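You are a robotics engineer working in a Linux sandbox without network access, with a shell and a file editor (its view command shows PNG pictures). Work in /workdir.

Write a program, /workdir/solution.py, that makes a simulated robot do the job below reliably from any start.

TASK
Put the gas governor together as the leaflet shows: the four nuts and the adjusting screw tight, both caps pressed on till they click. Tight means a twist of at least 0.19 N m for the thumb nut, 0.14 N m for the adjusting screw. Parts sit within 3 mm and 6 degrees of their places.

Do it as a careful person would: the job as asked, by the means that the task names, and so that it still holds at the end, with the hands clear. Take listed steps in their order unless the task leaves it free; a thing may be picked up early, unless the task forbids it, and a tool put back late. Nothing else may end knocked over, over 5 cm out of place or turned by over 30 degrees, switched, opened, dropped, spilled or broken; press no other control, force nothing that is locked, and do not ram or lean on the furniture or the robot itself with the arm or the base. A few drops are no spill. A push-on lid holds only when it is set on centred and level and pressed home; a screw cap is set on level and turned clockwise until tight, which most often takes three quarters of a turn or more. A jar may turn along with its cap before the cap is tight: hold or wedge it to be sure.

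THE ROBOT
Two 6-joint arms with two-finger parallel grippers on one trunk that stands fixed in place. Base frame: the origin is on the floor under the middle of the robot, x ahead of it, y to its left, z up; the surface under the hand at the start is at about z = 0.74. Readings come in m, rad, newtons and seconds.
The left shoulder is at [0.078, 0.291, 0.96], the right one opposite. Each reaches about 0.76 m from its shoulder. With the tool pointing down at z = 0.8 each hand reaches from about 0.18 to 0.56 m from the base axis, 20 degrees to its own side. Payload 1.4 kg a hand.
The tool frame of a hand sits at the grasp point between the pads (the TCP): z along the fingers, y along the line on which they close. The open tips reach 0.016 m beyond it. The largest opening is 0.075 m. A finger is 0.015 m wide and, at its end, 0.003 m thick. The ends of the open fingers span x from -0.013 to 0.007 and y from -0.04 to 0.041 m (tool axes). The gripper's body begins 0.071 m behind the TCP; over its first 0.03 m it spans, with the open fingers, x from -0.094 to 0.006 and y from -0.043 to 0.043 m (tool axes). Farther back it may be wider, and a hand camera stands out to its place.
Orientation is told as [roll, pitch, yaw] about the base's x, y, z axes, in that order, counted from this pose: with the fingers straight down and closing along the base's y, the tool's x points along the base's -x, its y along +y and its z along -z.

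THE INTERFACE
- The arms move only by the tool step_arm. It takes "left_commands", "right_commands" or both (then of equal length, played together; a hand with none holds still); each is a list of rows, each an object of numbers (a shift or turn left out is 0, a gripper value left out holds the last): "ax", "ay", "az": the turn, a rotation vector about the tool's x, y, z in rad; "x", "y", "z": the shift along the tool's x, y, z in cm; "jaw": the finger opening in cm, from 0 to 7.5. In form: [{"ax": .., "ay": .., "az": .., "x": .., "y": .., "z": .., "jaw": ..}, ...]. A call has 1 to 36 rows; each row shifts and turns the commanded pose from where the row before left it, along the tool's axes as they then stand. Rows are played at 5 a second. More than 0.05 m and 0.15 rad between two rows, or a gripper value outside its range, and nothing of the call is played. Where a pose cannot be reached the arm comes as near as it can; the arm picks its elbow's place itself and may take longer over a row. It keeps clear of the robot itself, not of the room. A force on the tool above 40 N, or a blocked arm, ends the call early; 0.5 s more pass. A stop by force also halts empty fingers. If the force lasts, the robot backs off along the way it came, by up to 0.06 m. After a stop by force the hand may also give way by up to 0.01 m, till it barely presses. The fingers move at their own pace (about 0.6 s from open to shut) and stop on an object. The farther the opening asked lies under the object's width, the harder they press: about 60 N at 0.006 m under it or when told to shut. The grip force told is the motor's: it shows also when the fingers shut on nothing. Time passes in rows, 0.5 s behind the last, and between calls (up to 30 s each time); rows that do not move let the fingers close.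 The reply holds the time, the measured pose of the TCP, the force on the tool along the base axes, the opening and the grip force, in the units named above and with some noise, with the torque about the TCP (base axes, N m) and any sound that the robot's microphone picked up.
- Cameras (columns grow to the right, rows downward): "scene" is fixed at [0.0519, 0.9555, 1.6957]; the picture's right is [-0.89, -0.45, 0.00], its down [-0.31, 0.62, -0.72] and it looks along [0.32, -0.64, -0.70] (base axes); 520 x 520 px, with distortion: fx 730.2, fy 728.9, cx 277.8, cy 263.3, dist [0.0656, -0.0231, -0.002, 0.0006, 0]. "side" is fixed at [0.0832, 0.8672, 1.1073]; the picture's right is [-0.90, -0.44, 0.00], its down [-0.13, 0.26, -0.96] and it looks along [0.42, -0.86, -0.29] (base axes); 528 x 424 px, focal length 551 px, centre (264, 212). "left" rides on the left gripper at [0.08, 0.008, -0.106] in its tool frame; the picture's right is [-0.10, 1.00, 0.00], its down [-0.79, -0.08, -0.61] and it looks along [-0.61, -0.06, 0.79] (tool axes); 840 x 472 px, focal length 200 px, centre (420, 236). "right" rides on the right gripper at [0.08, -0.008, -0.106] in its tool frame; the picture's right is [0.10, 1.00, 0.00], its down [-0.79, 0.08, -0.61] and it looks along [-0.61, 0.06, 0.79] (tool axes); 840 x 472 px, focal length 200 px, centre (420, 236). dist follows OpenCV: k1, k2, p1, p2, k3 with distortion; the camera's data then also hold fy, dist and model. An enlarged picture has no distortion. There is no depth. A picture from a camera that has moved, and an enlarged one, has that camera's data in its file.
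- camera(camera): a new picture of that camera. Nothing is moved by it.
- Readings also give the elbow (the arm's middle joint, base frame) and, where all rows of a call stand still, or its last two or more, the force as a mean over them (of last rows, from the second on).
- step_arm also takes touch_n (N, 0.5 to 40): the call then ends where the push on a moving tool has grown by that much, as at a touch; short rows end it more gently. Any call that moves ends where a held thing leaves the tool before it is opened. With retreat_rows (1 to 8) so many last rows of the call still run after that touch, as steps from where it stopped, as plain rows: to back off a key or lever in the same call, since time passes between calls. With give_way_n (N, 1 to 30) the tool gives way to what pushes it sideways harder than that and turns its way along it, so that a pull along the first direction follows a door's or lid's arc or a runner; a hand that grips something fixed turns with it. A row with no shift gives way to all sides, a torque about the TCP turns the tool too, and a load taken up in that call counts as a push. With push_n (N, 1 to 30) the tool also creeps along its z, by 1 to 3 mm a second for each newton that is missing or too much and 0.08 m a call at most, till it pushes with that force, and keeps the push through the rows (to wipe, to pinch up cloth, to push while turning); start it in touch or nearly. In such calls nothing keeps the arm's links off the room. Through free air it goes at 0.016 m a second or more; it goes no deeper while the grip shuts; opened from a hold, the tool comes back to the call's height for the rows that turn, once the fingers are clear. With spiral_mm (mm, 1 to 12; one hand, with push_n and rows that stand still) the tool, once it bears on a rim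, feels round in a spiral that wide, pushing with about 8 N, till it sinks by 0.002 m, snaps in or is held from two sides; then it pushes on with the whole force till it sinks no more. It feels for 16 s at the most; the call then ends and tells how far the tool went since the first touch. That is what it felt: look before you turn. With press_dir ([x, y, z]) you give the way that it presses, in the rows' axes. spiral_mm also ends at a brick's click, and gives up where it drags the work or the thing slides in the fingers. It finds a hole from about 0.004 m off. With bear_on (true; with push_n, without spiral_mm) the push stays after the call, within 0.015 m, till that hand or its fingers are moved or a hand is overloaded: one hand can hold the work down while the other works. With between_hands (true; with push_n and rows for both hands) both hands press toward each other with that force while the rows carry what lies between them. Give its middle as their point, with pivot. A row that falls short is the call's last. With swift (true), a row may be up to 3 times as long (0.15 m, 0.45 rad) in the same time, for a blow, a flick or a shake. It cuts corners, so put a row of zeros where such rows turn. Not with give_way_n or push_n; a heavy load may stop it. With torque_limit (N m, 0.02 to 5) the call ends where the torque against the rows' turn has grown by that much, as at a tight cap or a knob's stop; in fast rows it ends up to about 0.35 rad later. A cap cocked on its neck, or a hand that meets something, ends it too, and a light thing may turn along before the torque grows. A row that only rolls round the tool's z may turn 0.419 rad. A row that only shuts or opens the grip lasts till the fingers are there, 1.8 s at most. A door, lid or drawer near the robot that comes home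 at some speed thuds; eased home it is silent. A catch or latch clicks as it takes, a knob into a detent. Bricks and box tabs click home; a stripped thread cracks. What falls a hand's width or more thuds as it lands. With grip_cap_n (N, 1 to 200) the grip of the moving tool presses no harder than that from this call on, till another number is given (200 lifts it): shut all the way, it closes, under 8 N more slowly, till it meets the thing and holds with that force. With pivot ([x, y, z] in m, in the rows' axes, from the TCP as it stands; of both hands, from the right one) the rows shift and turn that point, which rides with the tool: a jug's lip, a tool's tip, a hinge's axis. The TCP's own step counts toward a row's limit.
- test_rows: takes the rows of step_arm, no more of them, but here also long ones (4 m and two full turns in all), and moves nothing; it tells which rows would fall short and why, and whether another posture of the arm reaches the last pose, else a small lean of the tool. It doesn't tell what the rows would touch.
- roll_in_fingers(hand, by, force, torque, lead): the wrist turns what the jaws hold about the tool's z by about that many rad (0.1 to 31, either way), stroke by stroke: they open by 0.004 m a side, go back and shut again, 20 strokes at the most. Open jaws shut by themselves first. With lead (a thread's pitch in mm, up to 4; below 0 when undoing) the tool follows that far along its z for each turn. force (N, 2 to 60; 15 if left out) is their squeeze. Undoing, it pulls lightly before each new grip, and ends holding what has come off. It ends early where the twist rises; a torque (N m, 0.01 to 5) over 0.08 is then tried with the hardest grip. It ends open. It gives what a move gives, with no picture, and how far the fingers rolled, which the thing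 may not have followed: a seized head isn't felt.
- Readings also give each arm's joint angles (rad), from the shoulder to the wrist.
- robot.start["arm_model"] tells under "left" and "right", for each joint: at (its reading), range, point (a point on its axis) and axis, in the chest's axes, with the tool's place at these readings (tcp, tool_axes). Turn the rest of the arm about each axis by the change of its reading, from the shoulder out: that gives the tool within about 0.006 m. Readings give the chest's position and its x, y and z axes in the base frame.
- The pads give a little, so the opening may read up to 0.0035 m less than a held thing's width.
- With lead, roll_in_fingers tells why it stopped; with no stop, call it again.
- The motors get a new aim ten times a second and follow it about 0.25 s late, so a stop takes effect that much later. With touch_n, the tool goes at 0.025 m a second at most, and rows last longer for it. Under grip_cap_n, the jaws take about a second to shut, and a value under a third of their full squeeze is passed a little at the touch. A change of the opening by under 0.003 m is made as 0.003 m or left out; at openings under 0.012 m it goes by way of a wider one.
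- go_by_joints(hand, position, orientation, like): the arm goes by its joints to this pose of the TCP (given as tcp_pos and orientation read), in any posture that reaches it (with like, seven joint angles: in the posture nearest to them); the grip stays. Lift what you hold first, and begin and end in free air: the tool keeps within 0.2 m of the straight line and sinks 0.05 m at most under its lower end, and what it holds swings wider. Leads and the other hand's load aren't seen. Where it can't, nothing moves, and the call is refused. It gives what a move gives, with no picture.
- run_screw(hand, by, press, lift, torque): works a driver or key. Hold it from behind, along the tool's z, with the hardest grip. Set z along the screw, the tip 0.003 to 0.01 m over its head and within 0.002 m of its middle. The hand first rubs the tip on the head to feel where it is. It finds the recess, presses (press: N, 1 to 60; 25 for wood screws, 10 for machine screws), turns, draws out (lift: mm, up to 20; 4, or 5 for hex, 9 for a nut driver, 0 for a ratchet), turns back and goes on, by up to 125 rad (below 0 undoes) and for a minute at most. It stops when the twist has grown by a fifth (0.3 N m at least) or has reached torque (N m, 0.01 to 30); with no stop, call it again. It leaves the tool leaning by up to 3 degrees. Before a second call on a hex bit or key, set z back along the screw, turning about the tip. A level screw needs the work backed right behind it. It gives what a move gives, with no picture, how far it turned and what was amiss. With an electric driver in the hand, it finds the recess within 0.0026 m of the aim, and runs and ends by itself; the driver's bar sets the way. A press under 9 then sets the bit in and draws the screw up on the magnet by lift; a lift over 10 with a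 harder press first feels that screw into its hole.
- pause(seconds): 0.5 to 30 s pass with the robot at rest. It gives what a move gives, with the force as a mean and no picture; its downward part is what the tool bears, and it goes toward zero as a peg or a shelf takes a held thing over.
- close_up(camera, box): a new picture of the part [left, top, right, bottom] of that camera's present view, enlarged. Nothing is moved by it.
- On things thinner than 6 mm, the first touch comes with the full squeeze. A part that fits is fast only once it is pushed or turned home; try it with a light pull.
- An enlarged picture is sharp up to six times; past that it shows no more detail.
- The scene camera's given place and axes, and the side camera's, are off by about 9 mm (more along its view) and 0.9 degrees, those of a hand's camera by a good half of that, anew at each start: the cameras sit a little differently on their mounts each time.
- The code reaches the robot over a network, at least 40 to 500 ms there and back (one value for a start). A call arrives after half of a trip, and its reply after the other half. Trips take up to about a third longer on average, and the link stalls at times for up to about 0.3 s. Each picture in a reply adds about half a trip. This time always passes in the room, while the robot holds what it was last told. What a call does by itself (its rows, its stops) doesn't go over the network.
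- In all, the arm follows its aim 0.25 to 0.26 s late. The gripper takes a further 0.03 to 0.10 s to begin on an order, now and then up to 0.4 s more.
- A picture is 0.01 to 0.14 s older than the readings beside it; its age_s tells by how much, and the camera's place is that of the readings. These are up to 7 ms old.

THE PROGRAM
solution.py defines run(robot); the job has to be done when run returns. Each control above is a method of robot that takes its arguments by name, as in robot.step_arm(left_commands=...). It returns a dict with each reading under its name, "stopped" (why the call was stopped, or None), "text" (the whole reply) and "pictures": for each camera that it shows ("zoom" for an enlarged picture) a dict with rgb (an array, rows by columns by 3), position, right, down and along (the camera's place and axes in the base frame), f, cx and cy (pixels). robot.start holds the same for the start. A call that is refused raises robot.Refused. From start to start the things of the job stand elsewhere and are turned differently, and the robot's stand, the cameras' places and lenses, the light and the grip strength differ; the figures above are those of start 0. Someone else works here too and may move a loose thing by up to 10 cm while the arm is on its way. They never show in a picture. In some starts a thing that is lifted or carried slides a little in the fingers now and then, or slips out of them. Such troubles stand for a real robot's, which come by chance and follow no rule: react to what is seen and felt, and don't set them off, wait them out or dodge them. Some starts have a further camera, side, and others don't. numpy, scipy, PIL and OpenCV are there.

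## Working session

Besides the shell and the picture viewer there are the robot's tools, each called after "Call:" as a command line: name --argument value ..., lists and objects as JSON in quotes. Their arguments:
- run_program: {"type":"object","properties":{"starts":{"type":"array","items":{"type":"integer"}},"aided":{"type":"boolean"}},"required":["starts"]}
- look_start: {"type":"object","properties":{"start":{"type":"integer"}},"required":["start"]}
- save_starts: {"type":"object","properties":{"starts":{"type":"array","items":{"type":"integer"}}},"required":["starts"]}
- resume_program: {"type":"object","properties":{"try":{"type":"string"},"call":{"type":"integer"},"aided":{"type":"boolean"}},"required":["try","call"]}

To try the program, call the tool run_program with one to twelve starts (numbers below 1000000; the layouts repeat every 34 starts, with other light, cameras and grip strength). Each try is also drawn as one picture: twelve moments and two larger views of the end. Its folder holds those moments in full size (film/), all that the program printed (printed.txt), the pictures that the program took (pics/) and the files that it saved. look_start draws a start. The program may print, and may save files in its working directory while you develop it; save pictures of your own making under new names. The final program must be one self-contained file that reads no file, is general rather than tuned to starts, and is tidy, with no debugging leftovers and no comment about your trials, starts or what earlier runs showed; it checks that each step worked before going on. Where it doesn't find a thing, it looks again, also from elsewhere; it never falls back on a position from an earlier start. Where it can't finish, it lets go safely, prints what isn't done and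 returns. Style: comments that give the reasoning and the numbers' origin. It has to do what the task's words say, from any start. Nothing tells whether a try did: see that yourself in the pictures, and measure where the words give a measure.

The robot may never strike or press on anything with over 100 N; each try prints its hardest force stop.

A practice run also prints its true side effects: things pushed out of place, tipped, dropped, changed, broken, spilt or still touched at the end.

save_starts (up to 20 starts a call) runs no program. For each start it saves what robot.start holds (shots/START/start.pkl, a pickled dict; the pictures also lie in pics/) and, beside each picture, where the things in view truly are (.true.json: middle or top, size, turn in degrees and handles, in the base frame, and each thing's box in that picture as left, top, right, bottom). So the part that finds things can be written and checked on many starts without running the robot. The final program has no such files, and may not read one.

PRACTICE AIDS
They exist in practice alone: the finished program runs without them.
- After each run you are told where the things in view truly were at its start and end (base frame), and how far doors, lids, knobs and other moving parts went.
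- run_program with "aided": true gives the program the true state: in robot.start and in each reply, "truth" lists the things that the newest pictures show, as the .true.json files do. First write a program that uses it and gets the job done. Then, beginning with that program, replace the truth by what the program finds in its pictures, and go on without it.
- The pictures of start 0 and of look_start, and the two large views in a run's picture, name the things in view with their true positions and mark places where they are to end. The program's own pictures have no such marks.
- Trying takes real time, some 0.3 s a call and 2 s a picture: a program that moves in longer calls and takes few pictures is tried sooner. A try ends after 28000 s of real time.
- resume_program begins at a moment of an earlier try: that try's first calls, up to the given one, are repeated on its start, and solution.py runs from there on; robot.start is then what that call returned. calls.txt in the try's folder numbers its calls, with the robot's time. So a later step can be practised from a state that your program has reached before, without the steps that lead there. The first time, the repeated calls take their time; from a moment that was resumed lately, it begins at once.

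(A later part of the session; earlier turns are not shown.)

```bash
cd /workdir && cat src/50_bench.py src/60_handling.py
```

```text
# ---------------------------------------------------------------- what stands on the bench

class Thing:
    def __init__(self, name, pose=None):
        self.name, self.shape, self.pose = name, SHAPES[name], pose

    @property
    def posts(self):
        posts = np.array(self.shape.posts, float)
        return np.insert(self.pose @ posts[:, [0, 1, 3]], 2, posts[:, 2], 1)


def clearance(points, things):
    """The least room that points have beside or above things; negative where they are in one."""
    if not things:
        return 1000.0
    posts = np.vstack([thing.posts for thing in things])
    low, high = points.min(0), points.max(0)
    posts = posts[np.all(abs(posts[:, :2] - (low + high)[:2] / 2) < (high - low)[:2] / 2 + posts[:, 2:3] + 40, 1)]
    points = points[points[:, 2] < posts[:, 3].max(initial=0) + 40]
    beside = np.hypot(points[:, :1] - posts[:, 0], points[:, 1:2] - posts[:, 1]) - posts[:, 2]
    return np.maximum(beside, points[:, 2:] - posts[:, 3]).min(initial=40.0)


def mat_tone(tones):
    """The mat's tone in a picture: it is the only green thing, with a green excess of 0.13 to 0.25."""
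    green = (tones[..., 0] > 0.07) & (tones[..., 0] < 0.45) & (abs(tones[..., 1] + 0.03) < 0.25)
    return np.median(tones[green], 0) if green.any() else np.array([0.18, 0.0, 4.7])


def is_mat(tones, mat):
    """Grey things lack all of the mat's green excess, so the line is drawn half way. Shadows keep it."""
    off = tones - mat
    return (np.hypot(off[..., 0], 0.6 * off[..., 1]) < 0.45 * mat[0]) & (off[..., 2] > -1.0) & (off[..., 2] < 0.5)


class Plan:
    """The bench from above. Seen from several sides, only a thing's own footprint never shows mat."""

    CELL = 2.0
    POINTS = np.moveaxis(np.mgrid[41:900:CELL, -759:760:CELL, TABLE:TABLE + 1], 0, -1)[:, :, 0]

    def __init__(self, views):
        seen, bare = np.zeros((2, *self.POINTS.shape[:2]))
        for view in views:
            pixels = view.project(self.POINTS).astype(np.float32)
            hand = view.covered(*[pose @ block for solid, pose in view.blockers for block in solid.blocks()])
            hand = cv2.dilate(hand.astype(np.uint8), np.ones((7, 7), np.uint8))
            offset = self.POINTS - view.camera.t
            steep = -offset[..., 2] / np.linalg.norm(offset, axis=2)
            shown = (view.within(pixels, 1) & (offset @ view.camera.R[:, 2] > 50) & (steep > 0.45)
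                     & (cv2.remap(hand, pixels, None, cv2.INTER_NEAREST) == 0))
            tones = cv2.remap(view.tones, pixels, None, cv2.INTER_LINEAR)
            weight = shown * steep ** 5  # an error in the camera's angle tells most in a flat view
            seen += weight
            bare += weight * is_mat(tones, mat_tone(tones[shown]))
        labels, _ = ndimage.label(bare > 0.4 * seen)
        mat = labels == np.bincount(labels.ravel(), labels.ravel() > 0).argmax()
        self.covered = self.opened(~mat, 3)

    @classmethod
    def depth(cls, mask):
        """How far each cell lies inside the mask."""
        return cls.CELL * cv2.distanceTransform(mask.astype(np.uint8), cv2.DIST_L2, cv2.DIST_MASK_PRECISE)

    @classmethod
    def opened(cls, mask, radius):
        """What a disc can sweep inside the mask."""
        return mask & (cls.depth(cls.depth(mask) <= radius) <= radius + cls.CELL)

    @classmethod
    def cells(cls, points):
        index = np.round((np.asarray(points)[..., :2] - cls.POINTS[0, 0, :2]) / cls.CELL).astype(int)
        return tuple(np.moveaxis(np.clip(index, 0, np.array(cls.POINTS.shape[:2]) - 1), -1, 0))

    @classmethod
    def under(cls, things, margin):
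        mask = np.zeros(cls.POINTS.shape[:2], np.uint8)
        for x, y, radius, _ in (post for thing in things for post in thing.posts):
            cv2.circle(mask, tuple(int(i) for i in cls.cells([x, y]))[::-1], round((radius + margin) / cls.CELL), 1, -1)
        return mask > 0

    def islands(self, known, radius, least):
        """Middles of the covered patches, other than `known` things, that are too narrow for a disc of
        this radius, measure `least` mm2 or more, and have mat round most of their rim."""
        left = self.opened(self.covered & ~self.under(known, 7), 3)
        labels, _ = ndimage.label(self.opened(left & ~self.opened(left, radius), 3))
        found = []
        for label, box in enumerate(ndimage.find_objects(labels), 1):
            box = tuple(slice(max(0, side.start - 4), side.stop + 4) for side in box)
            patch = labels[box] == label
            rim = ndimage.binary_dilation(patch, iterations=3) & ~ndimage.binary_dilation(patch)
            if patch.sum() * self.CELL ** 2 >= least and self.covered[box][rim].mean() < 0.35:
                found.append(self.POINTS[box][patch].mean(0))
        return found


class Bench:
    """The things that stand on the bench, and the room round them. One that has to be looked for has no pose."""

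    def __init__(self):
        self.things = [Thing(name) for name in SHAPES for _ in range(4 if name == 'thumb nut' else 1)]
        self.body = self.things[0]  # mounted parts are added to its shape
        self.on_mat = self.unblocked = np.full(Plan.POINTS.shape[:2], 100.0)

    def chart(self, plan, bases):
        """Notes how far each cell is from the mat's bounds, and from what stands on it: leaflet, bins, strays."""
        known = plan.under(self.others(), 7)
        labels, _ = ndimage.label(plan.covered & ~plan.opened(plan.covered & ~known, 25))
        mat = ~plan.covered | known | np.isin(labels, np.setdiff1d(labels[known], 0))

        def hull(cells):
            corners = cv2.convexHull(np.array(cells, np.int32)[:, ::-1].copy())
            return cv2.fillConvexPoly(np.zeros(mat.shape, np.uint8), corners, 1) > 0
        # Between the bench's edge and the robot there is only air.
        air = hull(np.vstack([np.argwhere(mat), np.transpose(plan.cells(bases))])) & ~hull(np.argwhere(mat))
        blocked = plan.opened(~(mat | air), 6)
        self.on_mat, self.unblocked = plan.depth(mat), plan.depth(~blocked) - plan.depth(blocked)

    def room(self, points):
        """The least room to the furniture. The bins are 120 mm high; the leaflet is higher but leans back."""
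        return (self.unblocked[Plan.cells(points)] + 0.45 * np.maximum(points[:, 2] - TABLE - 130, 0)).min()

    def vacated(self, plan):
        """Things at whose places the plan shows bare mat; far from the camera, it may be 10 mm off."""
        return [thing for thing in self.others() if plan.covered[plan.under([thing], 10)].mean() < 0.05]

    def others(self, *things):
        return [thing for thing in self.things if thing.pose and thing not in things]

    def missing(self):
        return [thing for thing in self.things if not thing.pose]

    def ceiling(self):
        """A height that clears all things by 16 mm."""
        return 16 + max((thing.pose.t[2] if thing.pose else TABLE) + thing.shape.height for thing in self.things)


# ---------------------------------------------------------------- picking up and setting down

class Lost(Trouble):
    """A thing is not where it was thought to be. Its pose is dropped, so that it is looked for."""

    def __init__(self, thing, how='is not where it was'):
        super().__init__(f'the {thing.name} {how}')
        thing.pose = None


# For each part: its width where it is gripped, the height of the fingertips over its foot, and the
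# squeeze (N). The tips stay just above any shoulder, and high enough to clear the governor.
HOLDS = {
    'body': (33.8, 27.0, 200), 'filter ring': (36.0, 25.0, 25), 'valve spindle': (8.0, 35.5, 40),
    'diaphragm': (26.8, 5.0, 4), 'spring': (24.0, 22.0, 25), 'spring button': (26.0, 5.5, 25),
    'cover': (36.0, 36.0, 200), 'thumb nut': (24.0, 4.0, 30), 'adjusting screw': (24.0, 13.5, 30),
    'dust cap': (43.0, 11.0, 25), 'test point cap': (15.0, 7.0, 25),
}
RUBBER = 'diaphragm'  # the whole of it narrows in a grip, by about 1 mm for each newton
BEAM = 172.0  # the beam that carries the arms ends just short of this x
TILTS = np.radians([0, 12, 22, 30, 37, 43, 48])  # beyond the last one the camera meets the bench


class Grasp:
    """A way to hold a thing; `grip` is the thing's pose in the tool frame. The body is wider than the jaws
    open, so it is taken by the wall between its bore and a side, or the end of a port."""

    def __init__(self, arm, thing, heading, tilt, side=0):
        self.arm, self.thing, self.tilt = arm, thing, tilt
        self.width, tip, self.squeeze = HOLDS[thing.name]
        self.rise = thing.shape.height - tip + 14
        # The part's axis crosses the pads 5 mm behind their tips, whose lower corner is at `tip`.
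        spot = thing.pose @ [0, 0, tip + 5 * math.cos(tilt) + 6 * math.sin(tilt)]
        if side:
            # The inner finger's edges meet the bore 16.2 mm from its axis, if their middle is abreast of it.
            self.width += 23.9 * math.sin(heading - thing.pose.yaw) ** 2
            spot += about_z(heading) @ [8 * tilt - 4.5, side * (16.2 + self.width / 2), 0]
        axes = pointing_down(heading, tilt)
        self.grip = Pose(spot - axes @ [0, 0, Gripper.TIP - 5], axes).inv() @ thing.pose
        self.opening = self.width + 12
        self.room = self.score = None

    def pose(self, place=None):
        """The tool's pose with the thing at a place, or else where it stands."""
        return (place or self.thing.pose) @ self.grip.inv()


class Handler:
    def __init__(self, robot):
        self.link = Link(robot)
        self.arms = [Arm(self.link, 'left'), Arm(self.link, 'right')]
        self.bench = Bench()
        self.reserved = []  # stand-ins for places that have to stay free
        self.active = None  # the arm that is out over the bench

    # moving about

    def move(self, arm, pose, **options):
        if arm.held is self.bench.body:
            options.setdefault('stride', 12)  # it is near the arm's payload
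        if arm.line(pose, **options)['stopped']:
            self.feel(arm)
            raise Trouble(f'the {arm.name} arm was stopped on its way')

    def feel(self, arm):
        """Checks by the jaws' opening that a held thing is still between them."""
        self.link.rest()
        grasp = arm.grasp
        if grasp and not -3 < grasp.width - arm.opening < max(3.5, 0.35 * grasp.width):
            arm.grasp = None
            self.bench.things.append(grasp.thing)
            raise Lost(grasp.thing, 'is not in the fingers')

    def above(self, arm, pose):
        """The pose lifted until the fingers and their load clear everything on the bench."""
        lowest = (pose @ [0, 0, Gripper.TIP])[2] - 5
        if arm.grasp:
            load = pose @ arm.grasp.grip
            lowest = min(lowest, load.t[2] - arm.held.shape.radius * math.sin(load.lean))
        return arm.drawn_in(pose.raised(max(0.0, self.bench.ceiling() - lowest)))

    def travel(self, arm, goal, opening=None):
        """Goes up, across and down, after getting the other arm out of the way. Empty jaws open meanwhile."""
        if self.active not in (None, arm):
            self.park(self.active)
        self.active, opening = arm, None if arm.grasp else opening
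        for leg, pose in enumerate([self.above(arm, arm.pose), self.above(arm, goal), goal]):
            step = arm.pose.inv() @ pose
            if np.linalg.norm(step.t) > 4 or np.linalg.norm(rotvec(step.R)) > 0.03:
                self.move(arm, pose, opening=opening if leg else None)
        if opening is not None and abs(arm.opening - opening) > 2:
            arm.jaws(opening)

    def park(self, arm):
        self.active = None
        self.travel(arm, self.above(arm, Pose([250, 430 * arm.side, 950], pointing_down(0.6 * arm.side))))
        self.active = None

    def room(self, arm, pose, opening, rise, things, bend=BEND):
        """The least room that the hand has at a pose and on its way there from above; negative if
        a joint comes within 2 degrees of its limit, or the elbow is bent by less than `bend`."""
        hover = pose.raised(rise)
        if min(arm.margin(pose), arm.margin(hover)) < 0.035 or min(arm.bend(pose), arm.bend(hover)) < bend:
            return -100.0
        hull = Gripper(opening).hull()
        points, top = pose @ hull, self.above(arm, hover)
        path = np.vstack([points, hover.moved((top.t - hover.t) / 2) @ hull, hover @ hull])
        camera = points[hull[:, 0] > 40]
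        return min(clearance(path, things), camera[:, 2].min() - TABLE, points[:, 0].min() - BEAM,
                   self.bench.room(points))

    def grasps(self, thing, arms, tilts, things, bend=BEND):
        """All ways to take a thing that leave the hand 3 mm of room, the best first."""
        found = []
        for arm in arms:
            bearing = arm.bearing(thing.pose.t)
            ways = [(bearing + turn, 0) for turn in np.radians(np.arange(-105, 106, 15))]
            if thing.name == 'body':
                ways = [(thing.pose.yaw + k * math.pi / 2, side) for k in range(4) for side in (1, -1)]
            for heading, side in ways:
                for tilt in tilts if arm.distance(thing.pose.t) < 740 else ():
                    grasp = Grasp(arm, thing, heading, tilt, side)
                    pose = grasp.pose()
                    grasp.room = self.room(arm, pose, grasp.opening, grasp.rise, things, bend)
                    if grasp.room > 3:
                        grasp.score = (min(grasp.room, 14) + 40 * min(arm.margin(pose), 0.12)
                                       + 25 * min(arm.bend(pose), 0.8) - 12 * tilt - 1.5 * abs(wrap(heading - bearing)))
                        found.append(grasp)
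        return sorted(found, key=lambda grasp: -grasp.score)

    # seeing; a right fit finds half of an outline or more, a wrong one under a third

    def observe(self, arm, thing, reach=20.0):
        """Measures a standing thing afresh, and returns how far it was off. Its height is left free, as
        the arm is a few mm off in that too. A poor fit is followed by a wider search."""
        shape, fits = thing.shape, []
        others = [(other.shape, other.pose) for other in self.bench.others(thing)]
        for reach, turn in ((reach, 0.05), (32, 0.4)):
            view = arm.look(thing.pose @ [0, 0, shape.height / 2], shape.size + reach / 2)
            fits.append(locate(view, shape, thing.pose, reach, [5, 5, 2, 0.006, 0.006, shape.yaw_doubt], others,
                               yaws=shape.yaws(turn), ranges=(0.975, 1, 1.025), level=True))
            log('observe', thing.name, fits[-1], fits[-1].pose.t - thing.pose.t, view, [(shape, fits[-1].pose, others)])  #DBG
            if fits[-1].support > 0.43:
                break
        fit, before = max(fits, key=lambda fit: fit.support), thing.pose
        if fit.support < 0.35:
            raise Lost(thing)
        thing.pose = Pose(fit.pose.t, about_z(fit.pose.yaw - before.yaw) @ before.R)
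        return np.linalg.norm(thing.pose.t - before.t)

    def glance(self, arm):
        """Before the hand goes down: a thing nearby that has left its place may now be in the way."""
        for thing in self.bench.vacated(Plan([arm.look()])):
            if np.linalg.norm(thing.pose.t[:2] - arm.pose.t[:2]) < 200:
                raise Lost(thing)

    def inspect(self, arm):
        """Measures how the held thing lies in the fingers, and returns whether it showed there. It may
        have slid along the pads, or swung round the line on which they close."""
        self.feel(arm)
        grasp, shape = arm.grasp, arm.held.shape
        if arm.held.name == RUBBER:
            shape = shape.squashed(unit(grasp.grip.R[1] * [1, 1, 0]), min(1.0, (arm.opening + 0.2) / grasp.width))
        expected, pads = arm.pose @ grasp.grip, arm.pose @ Pose([0, 0, Gripper.TIP - 5])
        view = arm.look(expected @ [0, 0, shape.height / 2], shape.size + 5)
        view.blockers.pop()
        sigmas = [1.5, 1.5, 1.0, 0.03, 0.03, shape.yaw_doubt]
        fit = locate(view, shape, expected, 3, sigmas, yaws=shape.yaws(0.05))
        fit = refine(view, shape, fit.pose, sigmas, prior=expected, reach=1.0)
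        if fit.support < 0.55:
            others = [locate(view, shape, pads @ Pose(R=rotation([0, swing, 0])) @ pads.inv() @ expected, 10,
                             [3, 3, 3, 0.08, 0.08, shape.yaw_doubt], yaws=shape.yaws(0.1),
                             ranges=(0.95, 0.975, 1, 1.025, 1.05), keep=1) for swing in np.arange(-4, 5) * 0.09]
            # The best of many tries always gains a little, so it has to gain more than that.
            fit = max([fit] + others, key=lambda other: other.support + 0.1 * (other is fit))
        seen = arm.pose.inv() @ fit.pose
        log('inspect', arm.held.name, fit, np.r_[seen.t - grasp.grip.t, np.degrees(rotvec(seen.R @ grasp.grip.R.T))], view, [(shape, fit.pose)])  #DBG
        if fit.support > 0.35:
            grasp.grip = seen
        return fit.support > 0.35

    # taking and leaving

    def lower(self, arm, pose, force, stride=1.5):
        """Sinks slowly toward a pose until something bears `force`. Returns how far above it the tool ends.
        The joints' friction can pass for a touch, so one counts only if the next try gets no farther."""
        for _ in range(6):
            before = arm.pose.t[2]
            stopped = arm.line(pose, stride=stride, touch_n=force)['stopped']
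            rd(arm, 'lower')  #DBG
            if arm.pose.t[2] < pose.t[2] + 1 or arm.pose.t[2] > before - (0.8 if stopped else 0.1):
                break
        return arm.pose.t[2] - pose.t[2]

    def pick(self, grasp):
        arm, thing = grasp.arm, grasp.thing
        self.travel(arm, self.above(arm, grasp.pose().raised(grasp.rise)), grasp.opening)
        self.glance(arm)
        self.move(arm, grasp.pose().raised(grasp.rise))
        if self.observe(arm, thing) > 12:
            raise Trouble(f'the {thing.name} has moved')
        arm.settle(grasp.pose().raised(grasp.rise - 8), 0.8)
        if self.observe(arm, thing, 6) > 5:
            raise Trouble(f'the {thing.name} has moved')
        if self.lower(arm, grasp.pose(), 8, stride=4) > 3:
            self.move(arm, arm.pose.raised(grasp.rise))
            raise Lost(thing, 'or something near it stopped the fingers')
        arm.settle(grasp.pose(), 0.8, stride=4, touch_n=10)
        # Any narrower, and the rubber would fall between the studs.
        arm.play([grasp.width - 3.3 if thing.name == RUBBER else 0] + [arm.read] * 4, grip_cap_n=grasp.squeeze)
        rd(arm, 'shut')  #DBG
        arm.grasp, grasp.grip = grasp, arm.pose.inv() @ thing.pose
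        self.bench.things.remove(thing)
        self.move(arm, arm.pose.raised(12), stride=4)
        self.inspect(arm)

    def release(self, arm, gap=4.0):
        """Opens a little and draws the fingers straight up, clear of the thing."""
        grasp, arm.grasp = arm.grasp, None
        arm.jaws(max(grasp.width + 2 * gap, 15))
        self.move(arm, arm.drawn_in(arm.pose.raised(grasp.rise)), stride=8)

    def set_down(self, arm, place):
        grasp, thing = arm.grasp, arm.held
        self.travel(arm, self.above(arm, grasp.pose(place)))
        self.glance(arm)
        self.inspect(arm)
        self.move(arm, grasp.pose(place).raised(14))
        arm.settle(grasp.pose(place).raised(8), 1.5)
        self.lower(arm, grasp.pose(place).raised(-12), 9 if thing is self.bench.body else 4)
        load = arm.pose @ grasp.grip
        thing.pose = standing(load.t, load.yaw)
        self.bench.things.append(thing)
        self.release(arm)
        self.observe(arm, thing)

    def free_place(self, grasp, takers, strict):
        """Where a thing, held in this way, can be set down: best, or if `strict` only, where one of
        `takers` gets it from above, some 350 mm from its base. None if there is no place."""
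        arm, thing = grasp.arm, grasp.thing
        things = self.bench.others(thing) + self.reserved
        posts = np.vstack([other.posts for other in things] + [np.zeros(4)])
        spots = np.mgrid[245:640:15, -560:560:15].reshape(2, -1).T.astype(float)
        free = (np.linalg.norm(spots[:, None] - posts[:, :2], axis=2) - posts[:, 2]).min(1)
        free = np.minimum(free, self.bench.on_mat[Plan.cells(spots)]) - thing.shape.radius
        reach = np.min([abs(np.linalg.norm(spots - taker.base, axis=1) - 355) for taker in takers], 0)
        stretch = np.linalg.norm(spots - arm.base, axis=1) - 450
        cost = (4 * np.maximum(45 - free, 0) + 3 * np.maximum(reach - 70, 0) + 3 * np.maximum(stretch, 0)
                + 0.2 * np.linalg.norm(spots - thing.pose.t[:2], axis=1))
        good = (free > 16) & (stretch < 170) & (reach < (125 if strict else 250))
        for spot in spots[good][np.argsort(cost[good])][:250]:
            for turn in (0, 0.4, -0.4, 0.8, -0.8, 1.3, -1.3):
                place = standing(spot, arm.bearing(spot) + turn - heading_of(grasp.grip.inv()))
                if self.room(arm, grasp.pose(place), grasp.width + 8, grasp.rise, things) > 7:
                    # The place is only known to some mm, so the taker needs room to spare.
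                    if not strict or any(way.room > 8 for way in
                                         self.grasps(Thing(thing.name, place), takers, TILTS[:1], things, BEND + 0.15)):
                        return place
                    break
        return None

    def shift(self, thing, takers, strict):
        """Brings a thing to a free place, with the hand tilted if need be. Returns whether there was a way."""
        grasps = self.grasps(thing, self.arms, TILTS, self.bench.others(thing), 0.0)
        for grasp in sorted({(grasp.arm, grasp.tilt): grasp for grasp in reversed(grasps)}.values(),
                            key=lambda grasp: -grasp.score):
            place = self.free_place(grasp, takers, strict)
            if place:
                say('shift', thing.name, thing.pose.t[:2], place.t[:2], grasp.arm.name, round(math.degrees(grasp.tilt)))  #DBG
                self.pick(grasp)
                self.set_down(grasp.arm, place)
                return True
        return False

    def free(self, thing):
        """Moves a neighbour that keeps the hands from a thing. Returns whether there was one."""
        near = [other for other in self.bench.others(thing, self.bench.body)
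                if np.linalg.norm(other.pose.t - thing.pose.t) < 160 + other.shape.radius]
        self.reserved.append(Thing('cover', thing.pose))
        try:
            return any(self.grasps(thing, self.arms, TILTS, self.bench.others(thing, other), 0.0)
                       and self.shift(other, self.arms, False) for other in near)
        finally:
            self.reserved.pop()

    def fetch(self, thing, takers):
        """Returns the one of `takers` that then holds the thing from straight above. A part that is
        stuck on the governor is first stood on the bench, where it comes to lie level."""
        for _ in range(4):
            grasps = self.grasps(thing, takers, TILTS[:1], self.bench.others(thing))
            if grasps and thing.pose.t[2] < TABLE + 20:
                self.pick(grasps[0])
                return grasps[0].arm
            if not (self.shift(thing, takers, True) or self.shift(thing, takers, False) or self.free(thing)):
                break
        raise Trouble(f'the {thing.name} could not be brought within reach')

    def empty_hands(self):
        for arm in self.arms:
            if arm.grasp:
                self.set_down(arm, self.free_place(arm.grasp, [arm], False) or arm.held.pose)
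```

```bash
cd /workdir && cat src/70_survey.py src/80_assembly.py
```

```text
# ---------------------------------------------------------------- finding the things

# Survey poses: the TCP's distance from the arm's base, its height, the tool's tilt, and bearings
# (outward is positive). The near ring sees the bench's front edge, the far one stays above the leaflet.
SCAN = [(280, 965, 0.0, (0.5, -0.15, -0.8)), (445, 1030, 0.35, (-0.75, -0.2, 0.35))]
# Calibration views of the body: the camera's distance from the arm's base, bearing, height and twist.
# They differ in every joint, so that the joints' errors can be told apart.
SIGHTS = [(210, 0, 1040, 0), (290, 0.35, 1000, 0.8), (290, -0.3, 990, -0.8), (230, -0.7, 1000, 0.8),
          (300, -0.7, 1010, -0.8), (280, -0.4, 980, 0), (330, 0.1, 1020, 0.3)]
FREE = [40, 40, 40, 0.1, 0.1, 0.1]  # sigmas of a fit that leaves the whole pose open
QUARTERS = [Pose(R=about_z(k * math.pi / 2)) for k in range(4)]


def quarter_scores(view, shape, pose):
    """The body's block looks alike after each quarter turn. The ports' edges tell two of the four
    from the others, and the colour of the brass nipple (or its red cap) tells those two apart."""
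    nipple = [[NIPPLE[0] + 2 * math.cos(a), 2 * math.sin(a), z] for a in range(6) for z in (47, 50, 53)]
    tones = view.tones
    warmth = tones[..., 1] - mat_tone(tones)[1]
    scores = []
    for turned in (pose @ quarter for quarter in QUARTERS):
        pixels = view.project(turned @ nipple)
        u, v = pixels[view.within(pixels)].astype(int).T
        shown = len(u) and view.unhidden(turned @ [[*NIPPLE, NIPPLE_TOP + 8]], [(shape, turned)] + view.blockers)[0]
        scores.append(refine(view, shape, turned, FREE).support + 0.2 * (warmth[v, u].mean() if shown else 0.1))
    return np.array(scores)


class Surveyor(Handler):
    def scan(self, swerve=0.0):
        """Takes each arm through the survey poses, and yields its views."""
        for arm in sorted(self.arms, key=lambda arm: arm is not self.active):
            for distance, height, tilt, bearings in SCAN:
                for bearing in arm.side * (np.array(bearings) + swerve):
                    place = arm.base + distance * np.array([math.cos(bearing), math.sin(bearing)])
                    self.travel(arm, Pose([*place, height], pointing_down(bearing, tilt)), 75)
                    yield arm.look()

    def overviews(self):
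        """The fixed camera sees the whole bench unless an arm is in its way; then the hands look round."""
        for swerve in (0, 0.25):
            for arm in self.arms:
                self.park(arm)
            picture = self.link.robot.camera(camera='scene')['pictures']['scene']
            yield View(picture, camera_of(picture))
            yield from self.scan(swerve)

    def spot_body(self, view):
        """Tries the body's outline all over the bench, in tiles small enough to keep its perspective."""
        half = 0.1 * (view.camera.t[2] - TABLE) + 15
        spots = np.mgrid[190 + half:740:2 * half, half - 600:600:2 * half].reshape(2, -1).T
        fits = [locate(view, self.bench.body.shape, standing(spot), half + 5, [30, 30, 5, 0.01, 0.01, 0.1],
                       yaws=np.radians(np.arange(0, 180, 7.5)), keep=1, level=True)
                for spot in spots if view.within(view.project(standing(spot).t), -30)
                and np.linalg.norm(spot - view.camera.t[:2]) < 1.8 * (view.camera.t[2] - TABLE)]
        return max([fit for fit in fits if fit.shown > 200], key=lambda fit: fit.support, default=Fit(None, 0, 0))

    def calibrate_arm(self, arm, fixed):
        """Looks at the body from all round, and fits the arm's error to that. The first arm also settles
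        where the body stands; for the second one that is `fixed`. Returns scores for its quarter turns."""
        body, sightings, scores = self.bench.body, [], np.zeros(4)
        arm.error = 0 * arm.error
        for distance, bearing, height, twist in SIGHTS:
            place = arm.base + distance * np.array([math.cos(bearing), arm.side * math.sin(bearing)])
            middle = body.pose @ [0, 0, 30]
            pose = arm.drawn_in(arm.aimed(np.array([*place, height]), middle, twist))
            if arm.margin(pose) < 0:
                continue
            self.travel(arm, pose, 75)
            doubt = (1.2, 0.8, 0.4)[min(len(sightings), 2)]
            view = arm.look(middle, 75 + 55 * doubt)
            fit = locate(view, body.shape, body.pose, 70 * doubt, FREE, keep=3,
                         yaws=np.arange(-0.2, 0.21, 0.05 / doubt) * doubt, ranges=1 + np.arange(-5, 6) * 0.03 * doubt)
            fit = refine(view, body.shape, fit.pose, FREE, reach=3)
            log('calibrate', arm.name, fit, fit.pose.t - body.pose.t)  #DBG
            if fit.support > 0.5:
                before = arm.error
                sighting = arm.read, view.camera.inv() @ fit.pose
                pose, misfit = arm.calibrate(sightings + [sighting], body.pose, fixed)
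                if misfit.max() > 6:  # in units of the joints' play
                    arm.error = before
                    say('misfit', misfit)  #DBG
                    continue
                body.pose = pose
                sightings.append(sighting)
                scores += quarter_scores(view, body.shape, fit.pose)
        if len(sightings) < 5:
            raise Lost(body)
        return scores

    def calibrate(self):
        """The readings are some degrees off; the body, being large and angular, shows by how much."""
        body = self.bench.body
        for arm in self.arms:
            self.park(arm)
            arm.calibrate_mount()
        for view in self.overviews():
            fit = self.spot_body(view)
            log('spot', 'body', fit, fit.pose and fit.pose.t)  #DBG
            # Other things on the bench match up to a third of the body's outline.
            for _ in range(2 if fit.support > 0.38 else 0):
                body.pose = standing(fit.pose.t, fit.pose.yaw)
                near, far = sorted(self.arms, key=lambda arm: arm.distance(body.pose.t))
                try:
                    scores = self.calibrate_arm(near, False) + self.calibrate_arm(far, True)
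                except Lost:
                    picture = self.link.robot.camera(camera='scene')['pictures']['scene']
                    fit = self.spot_body(View(picture, camera_of(picture)))
                    continue
                say('quarters', scores)  #DBG
                body.pose = body.pose @ QUARTERS[scores.argmax()]
                return
        raise Trouble('the body was not found')

    def face(self, spot, radius):
        """An arm whose camera has a near, steep and free view of a spot."""
        arm = self.active
        if arm:
            camera = arm.camera(arm.read, arm.error)
            around = spot + [[x, y, z] for x in (-radius, radius) for y in (-radius, radius) for z in (0, radius)]
            seen = camera.inv() @ around
            if (np.linalg.norm(spot[:2] - camera.t[:2]) < 190 and camera.t[2] < TABLE + 280
                    and np.all(abs(seen[:, :2]) < seen[:, 2:] * [1.3, 1.1]) and np.all(seen[:, 1] < -0.13 * seen[:, 2])):
                return arm
        arm = min(self.arms, key=lambda arm: arm.distance(spot))
        place = spot + 95 * unit([*(arm.base - spot[:2]), 0]) + (self.bench.ceiling() - TABLE + 168) * UP
        place[0] = max(place[0], BEAM + 60)
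        pose = arm.drawn_in(arm.aimed(place, spot))
        self.travel(arm, arm.drawn_in(arm.aimed(pose @ arm.mount.t, spot)), 75)
        return arm

    def examine(self, spot, things, radius):
        """Tells which of these things, if any, stands at a spot. If it was missing, its pose is noted."""
        arm = self.face(spot, radius)
        view = arm.look(spot + 0.4 * radius * UP, 1.4 * radius + 15)
        others = [(other.shape, other.pose) for other in self.bench.others()]
        found = []
        for thing in {thing.name: thing for thing in sorted(things, key=lambda thing: not thing.pose)}.values():
            shape = thing.shape
            found.append((thing, locate(view, shape, standing(spot), 0.4 * radius + 10,
                                        [8, 8, 2.5, 0.008, 0.008, shape.yaw_doubt], others,
                                        yaws=shape.yaws(min(shape.symmetry, math.pi) / 2, 0.08),
                                        ranges=(0.96, 0.98, 1, 1.02, 1.04), level=True)))
        thing, fit = max(found, key=lambda item: item[1].support)
        log('examine', thing.name, fit, np.r_[fit.pose.t, sorted([item[1].support for item in found])[-2:]], view, [(thing.shape, fit.pose)])  #DBG
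        if fit.support > 0.45 and not thing.pose:
            turn = quarter_scores(view, thing.shape, fit.pose).argmax() if thing is self.bench.body else 0
            thing.pose = standing(fit.pose.t, fit.pose.yaw) @ QUARTERS[turn]

    def survey(self, swerve=0.0):
        """Maps the bench, forgets things that have left their places, and looks for all that are missing."""
        plan = Plan(list(self.scan(swerve)))
        for thing in self.bench.vacated(plan):
            thing.pose = None
        for large, disc, least, radius in ((True, 90, 4000, 75), (False, 30, 50, 25)):
            things = [thing for thing in self.bench.things if (thing.shape.radius > 40) == large]
            spots = [spot for spot in plan.islands(self.bench.others(), disc, least)
                     if spot[0] > BEAM and min(arm.distance(spot) for arm in self.arms) < 730]
            # Across the bench from the hand that is out; the next workplace begins at y = 570.
            for spot in sorted(spots, key=lambda spot: (abs(spot[1]) > 570, -spot[1] * self.active.side)):
                if not all(thing.pose for thing in things):
                    self.examine(spot, things, radius)
        self.bench.chart(plan, np.array([arm.base for arm in self.arms]))


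# ---------------------------------------------------------------- putting it together

class Step:
    """A part and its place in the governor. Heights are those of its foot, in the body's frame: `entry`
    where it could first touch, `rest` where it is let go, `seat` where it ends."""

    def __init__(self, name, entry, rest, seat, at=(0, 0), turns=0, tips=None, twist=0.0):
        self.name, self.entry, self.rest, self.seat, self.at = name, entry, rest, seat, at
        self.turns, self.twist = turns, twist  # of a thread: till it seats, and the twist to end with
        self.tips = tips or rest + HOLDS[name][1]  # how low the fingertips get
        self.placed = False
        self.turned = 0.0


def leaflet():
    """The steps in the leaflet's order; the nuts go crosswise, so that the diaphragm is clamped evenly.
    The twists are the task's plus 0.09 N m, twice the friction in the wrist's reading."""
    return [Step('filter ring', 39, 17, 12),  # the fingers do not fit into the bore; it drops the last bit
            Step('valve spindle', 45, 12, 12),
            Step('diaphragm', 70, 70, 46),  # even the lightest grip narrows it too much to pass the studs
            Step('spring', 65.5, 60, 60), Step('spring button', 98, 93, 93), Step('cover', 108, 48, 48),
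            *[Step('thumb nut', 70, 60, 54, STUDS[k], turns=6, tips=59.5, twist=0.28) for k in (0, 2, 1, 3)],
            Step('adjusting screw', 118.5, 113, 108, turns=3, tips=125.5, twist=0.23),
            Step('test point cap', 54, 46, 43, NIPPLE), Step('dust cap', 133, 114, 111)]


class Assembler(Surveyor):
    def __init__(self, robot):
        super().__init__(robot)
        self.steps = leaflet()  # those still to do

    # where to work

    def hand_at(self, step, heading, tips, site=None):
        return Pose((site or self.bench.body.pose) @ [*step.at, tips + Gripper.TIP], pointing_down(heading))

    def swing(self, arm, step, site=None):
        """The longest run of headings, clockwise, at which this hand has room for a step. It is empty
        if the arm cannot do the step: a thread needs at least 30 degrees."""
        site = site or self.bench.body.pose
        # Off the middle, the hand's back has to miss the cover's tube.
        things = [Thing('cover', site.raised(48))] if any(step.at) else []
        opening, rise = HOLDS[step.name][0] + 8, step.entry - step.rest + 10
        longest = run = []
        for heading in arm.bearing(site.t) + np.radians(np.arange(126, -127, -3)):
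            room = self.room(arm, self.hand_at(step, heading, step.tips, site), opening, rise, things)
            run = run + [heading] if room > 3.5 else []
            longest = max(longest, run, key=len)
        return longest if len(longest) > (10 if step.turns else 2) else []

    def workers(self, step):
        """The arms that can do a step. Off the middle, one with much less room than the other is left out."""
        swings = [len(self.swing(arm, step)) for arm in self.arms]
        return [arm for arm, swing in zip(self.arms, swings) if swing > (0.4 * max(swings) if any(step.at) else 0)]

    def suits(self, site, spare=0):
        """Whether all that is left can be done there, with `spare` more headings than it takes."""
        return all(any(len(self.swing(arm, step, site)) > (10 if step.turns else 2) + spare for arm in self.arms)
                   for step in reversed(self.steps))

    def sites(self):
        """Poses for the governor at which one arm can do every step, each with the things that stand in
        the way. Those that take the fewest things moved or passed from arm to arm come first."""
        body, bench = self.bench.body, self.bench
        parts = bench.others(body)
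        places = np.array([part.pose.t[:2] for part in parts]).reshape(-1, 2)
        radii = np.array([part.shape.radius for part in parts])
        found = []
        for spot in np.mgrid[300:460:12, -500:501:12].reshape(2, -1).T.astype(float):
            near = [arm for arm in self.arms if arm.distance(spot) < 435]
            if bench.on_mat[Plan.cells(spot)] < 85 or bench.unblocked[Plan.cells(spot)] < 165:
                continue
            far = np.all([np.linalg.norm(places - arm.base, axis=1) > 470 for arm in near], 0)
            # An arm cannot turn a nut that points straight at it. So a side faces the arm that works
            # alone, or the middle between the two; the nipple faces neither.
            facings = [arm.bearing(spot) for arm in near if 300 < arm.distance(spot) < 395] + [0.0] * (len(near) > 1)
            for yaw in [facing + k * math.pi / 2 for facing in facings for k in (0, 1, -1)]:
                posts = Thing('body', standing(spot, yaw)).posts
                if (standing(spot, yaw) @ np.insert(STUDS, 2, 0, 1))[:, 0].min() < BEAM + 95:
                    continue
                gaps = (np.linalg.norm(places[:, None] - posts[:, :2], axis=2) - posts[:, 2]).min(1) - radii
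                cost = ((far | (gaps < 24)).sum() + np.clip(45 - gaps, 0, 21).sum() / 60
                        + np.linalg.norm(spot - body.pose.t[:2]) / 300)
                found.append((cost, standing(spot, yaw), [part for part, gap in zip(parts, gaps) if gap < 24]))
        return [site[1:] for site in sorted(found, key=lambda site: site[0])]

    def arrange(self):
        """Takes one step toward a better site: moves a part out of its way, or else the governor onto it."""
        body = self.bench.body
        grasps = self.grasps(body, self.arms, TILTS, self.bench.others(body), 0.0)[:40]
        fast = []  # parts for which no other place was found
        for site, in_the_way in self.sites():
            things = self.bench.others(body, *in_the_way)
            grasp = next((grasp for grasp in grasps if not set(fast) & set(in_the_way)
                          and self.room(grasp.arm, site @ grasp.grip.inv(), 14, grasp.rise, things) > 7), None)
            if grasp and self.suits(site, 4):
                say('site', site.t, round(math.degrees(site.yaw)), grasp.arm.name, round(math.degrees(grasp.tilt)), [t.name for t in in_the_way])  #DBG
                if not in_the_way:
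                    self.reserved = []
                    self.pick(grasp)
                    return self.set_down(grasp.arm, site)
                self.reserved = [Thing('body', site)]
                if self.shift(in_the_way[0], [min(self.arms, key=lambda arm: arm.distance(site.t))], False):
                    return
                fast.append(in_the_way[0])
        self.reserved = []
        if not (self.shift(body, self.arms, True) or self.free(body)):
            raise Trouble('the body cannot be brought to a place where the hands can work on it')

    # setting parts in

    def set_in(self, arm, step):
        """Lowers the held part to where it rests in the governor, and lets go."""
        body, part = self.bench.body, arm.held
        swing = self.swing(arm, step)
        heading = swing[len(swing) // 2]

        def tool(height):
            yaw = heading - heading_of(arm.grip.inv())
            if part.shape.symmetry:
                yaw += wrap(body.pose.yaw - yaw, part.shape.symmetry)
            return Pose(body.pose @ [*step.at, height], about_z(yaw)) @ arm.grip.inv()

        # A square part hides the governor, which is then measured from 110 mm to the side.
        aside = np.zeros(3)
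        if part.shape.symmetry:
            aside = max((110 * side * tool(0).R[:, 1] for side in (1, -1)),
                        key=lambda shift: min(arm.margin(tool(step.entry + 8).moved(shift)), 0.1) + shift[0] / 5000)
        for _ in range(3):
            self.travel(arm, self.above(arm, tool(step.entry + 8).moved(aside)))
            self.inspect(arm)
            self.observe(arm, body)
            self.travel(arm, tool(step.entry + 8))
            self.inspect(arm)
            for _ in range(3):
                arm.settle(tool(step.entry + 4), 0.7)
                if part.shape.symmetry or self.observe(arm, body, 6) < 0.7:
                    break
            short = self.lower(arm, tool(step.rest - 3), 5)
            say('ends', step.name, (body.pose.inv() @ arm.pose @ arm.grip).t, step.rest)  #DBG
            if short > 6 and part.name not in SOFT:
                # The fits leave half a mm of play, and the arm comes to rest up to twice that off.
                arm.play([arm.read] * 36, push_n=6, spiral_mm=3, press_dir=[float(v) for v in -UP @ arm.read.R])
                short = arm.pose.t[2] - tool(step.rest - 3).t[2]
                say('spiral', step.name, (body.pose.inv() @ arm.pose @ arm.grip).t, step.rest)  #DBG
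            if short < 6:
                self.release(arm, 3)
                self.bench.things.remove(part)
                step.placed = True
                return
            self.move(arm, tool(step.entry + 8), stride=4)
        raise Trouble(f'the {part.name} does not go in')

    def height_of(self, arm, step):
        """How high a part that was set in sits at its highest, by a picture; None if it does not show."""
        body, shape = self.bench.body, SHAPES[step.name]
        view = arm.look(body.pose @ [*step.at, step.seat + shape.height / 2], shape.radius + shape.height / 2 + 12)
        others = [(body.shape, body.pose)]
        fits = []
        for height in np.arange(step.seat, step.entry + 1, 2.0):
            pose = body.pose @ Pose([*step.at, height])
            fits.append(refine(view, shape, pose, [0.6, 0.6, 3, 0.05, 0.05, 0.02], others, reach=1.2))
        fit = max(fits, key=lambda fit: fit.support * (fit.shown > 20))
        pose = body.pose.inv() @ fit.pose
        log('height', step.name, fit, np.r_[pose.t, step.seat, math.degrees(pose.lean)], view, [(shape, fit.pose, others)])  #DBG
        return pose.t[2] + shape.radius * math.sin(pose.lean) if fit.support > 0.3 else None

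    def press(self, arm, step, force):
        """Pushes on the middle of a part's top with the shut fingertips."""
        swing, height = self.swing(arm, step), SHAPES[step.name].height
        heading = swing[len(swing) // 2]
        arm.jaws(0, grip_cap_n=10)
        arm.settle(self.hand_at(step, heading, step.rest + height + 6), 0.7)
        self.lower(arm, self.hand_at(step, heading, step.seat + height - 2 - force), force)
        self.move(arm, arm.drawn_in(self.hand_at(step, heading, step.entry + height + 8)), opening=30)

    # threads

    def run_down(self, arm, step):
        """Spins a nut or the screw down in light strokes, as many turns as its thread is long."""
        swing, width = self.swing(arm, step), HOLDS[step.name][0]
        self.travel(arm, self.hand_at(step, swing[0], step.entry + 18), width + 8)
        arm.jaws(width + 8, grip_cap_n=18)
        while step.turned < 2 * math.pi * step.turns - 0.2:
            self.observe(arm, self.bench.body, 6)
            arm.settle(self.hand_at(step, swing[0], step.tips), 0.8, stride=6)
            rows, checked = [], step.turned
            while step.turned < min(2 * math.pi * step.turns - 0.2, checked + 12):
                angle = min(swing[0] - swing[-1], 2 * math.pi * step.turns - 0.1 - step.turned)
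                path = [arm.as_read(self.hand_at(step, heading, step.tips))
                        for heading in np.linspace(swing[0], swing[0] - angle, math.ceil(angle / 0.4) + 1)]
                # The arm lags by a row, so each way ends with a row that stands still.
                stroke = [width - 2.5, *path[1:], path[-1], width + 8, *path[-2::-1], path[0]]
                if len(rows + stroke) > 36:
                    self.strokes(arm, rows)
                    rows = []
                rows += stroke
                step.turned += angle
            self.strokes(arm, rows)

    def strokes(self, arm, rows):
        if arm.play(rows, swift=True)['stopped']:
            raise Trouble('the hand was stopped while it turned')

    def tighten(self, arm, step):
        """Turns on in small steps with the hardest grip until the wrist feels the twist."""
        swing, width = self.swing(arm, step), HOLDS[step.name][0]
        headings = np.arange(swing[0], max(swing[-1], swing[0] - 1.6), -0.1)
        for _ in range(math.ceil(7 / (headings[0] - headings[-1]))):
            self.observe(arm, self.bench.body, 6)
            arm.settle(self.hand_at(step, swing[0], step.tips), 0.6, stride=6)
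            arm.jaws(0, grip_cap_n=200)
            if abs(arm.opening - width) > 4:
                raise Trouble(f'the {step.name} is not between the fingers')
            path, twists = [arm.as_read(self.hand_at(step, heading, step.tips)) for heading in headings], [0.0]
            for before, after in zip(path, path[1:]):
                twists.append(arm.play([after] * 4, origin=before)['%s_moment' % arm.name][2])
                if np.mean(twists[-2:]) > step.twist or twists[-1] > step.twist + 0.08:
                    break
            else:
                twists.append(0)
            say('twists', np.array(twists))  #DBG
            arm.jaws(width + 8)
            if twists[-1]:
                return
        raise Trouble(f'the {step.name} does not get tight')

    # the job

    def do(self, step):
        body = self.bench.body
        arms = self.workers(step)
        if not step.placed:
            part = min((thing for thing in self.bench.others() if thing.name == step.name),
                       key=lambda thing: min(arm.distance(thing.pose.t) for arm in arms))
            self.link.heard = ''
            arms = [self.fetch(part, arms)]
            self.set_in(arms[0], step)
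        arm = arms[0]
        if step.turns:
            self.height_of(arm, step);check(self, step)  #DBG
            self.run_down(arm, step)
            check(self, step)  #DBG
            self.tighten(arm, step)
            self.move(arm, arm.drawn_in(arm.pose.raised(25)), stride=8)
        elif step.name.endswith('cap'):
            for force in (10, 16, 24):
                self.press(arm, step, force)
                if 'snap' in self.link.heard:
                    break
            else:
                raise Trouble(f'the {step.name} does not click')
        height = self.height_of(arm, step)
        check(self, step)  #DBG
        if step.name in SOFT and not (height and height < step.seat + 4):
            self.press(arm, step, 5)
            height = self.height_of(arm, step)
            check(self, step)  #DBG
        body.shape = body.shape.plus(SHAPES[step.name], (*step.at, step.seat))

    def recover(self):
        """After trouble: stands whatever is in the fingers on the bench, and lifts the hands."""
        for arm in self.arms:
            if arm.held:
                self.set_down(arm, self.free_place(arm, arm.grip, arm.held, [arm], False) or arm.held.pose)

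    def assemble(self):
        self.calibrate()
        troubles = 0
        while self.steps:
            try:
                for swerve in (0, 0.2, -0.2):
                    if self.bench.missing():
                        self.survey(swerve)
                        check_survey(self)  #DBG
                if self.bench.missing():
                    raise Trouble('not found: ' + ', '.join(thing.name for thing in self.bench.missing()))
                dump(self)  #DBG
                if self.suits(self.bench.body.pose):
                    say('STEP', self.steps[0].name, self.link.reply['time_s'])  #DBG
                    self.do(self.steps[0])
                    del self.steps[0]
                    troubles = 0
                else:
                    self.arrange()
            except Trouble as trouble:
                say('TROUBLE', trouble, self.link.reply['time_s'])  #DBG
                troubles += 1
                if troubles > 3:
                    raise
                self.recover()
        for arm in self.arms:
            self.park(arm)
```

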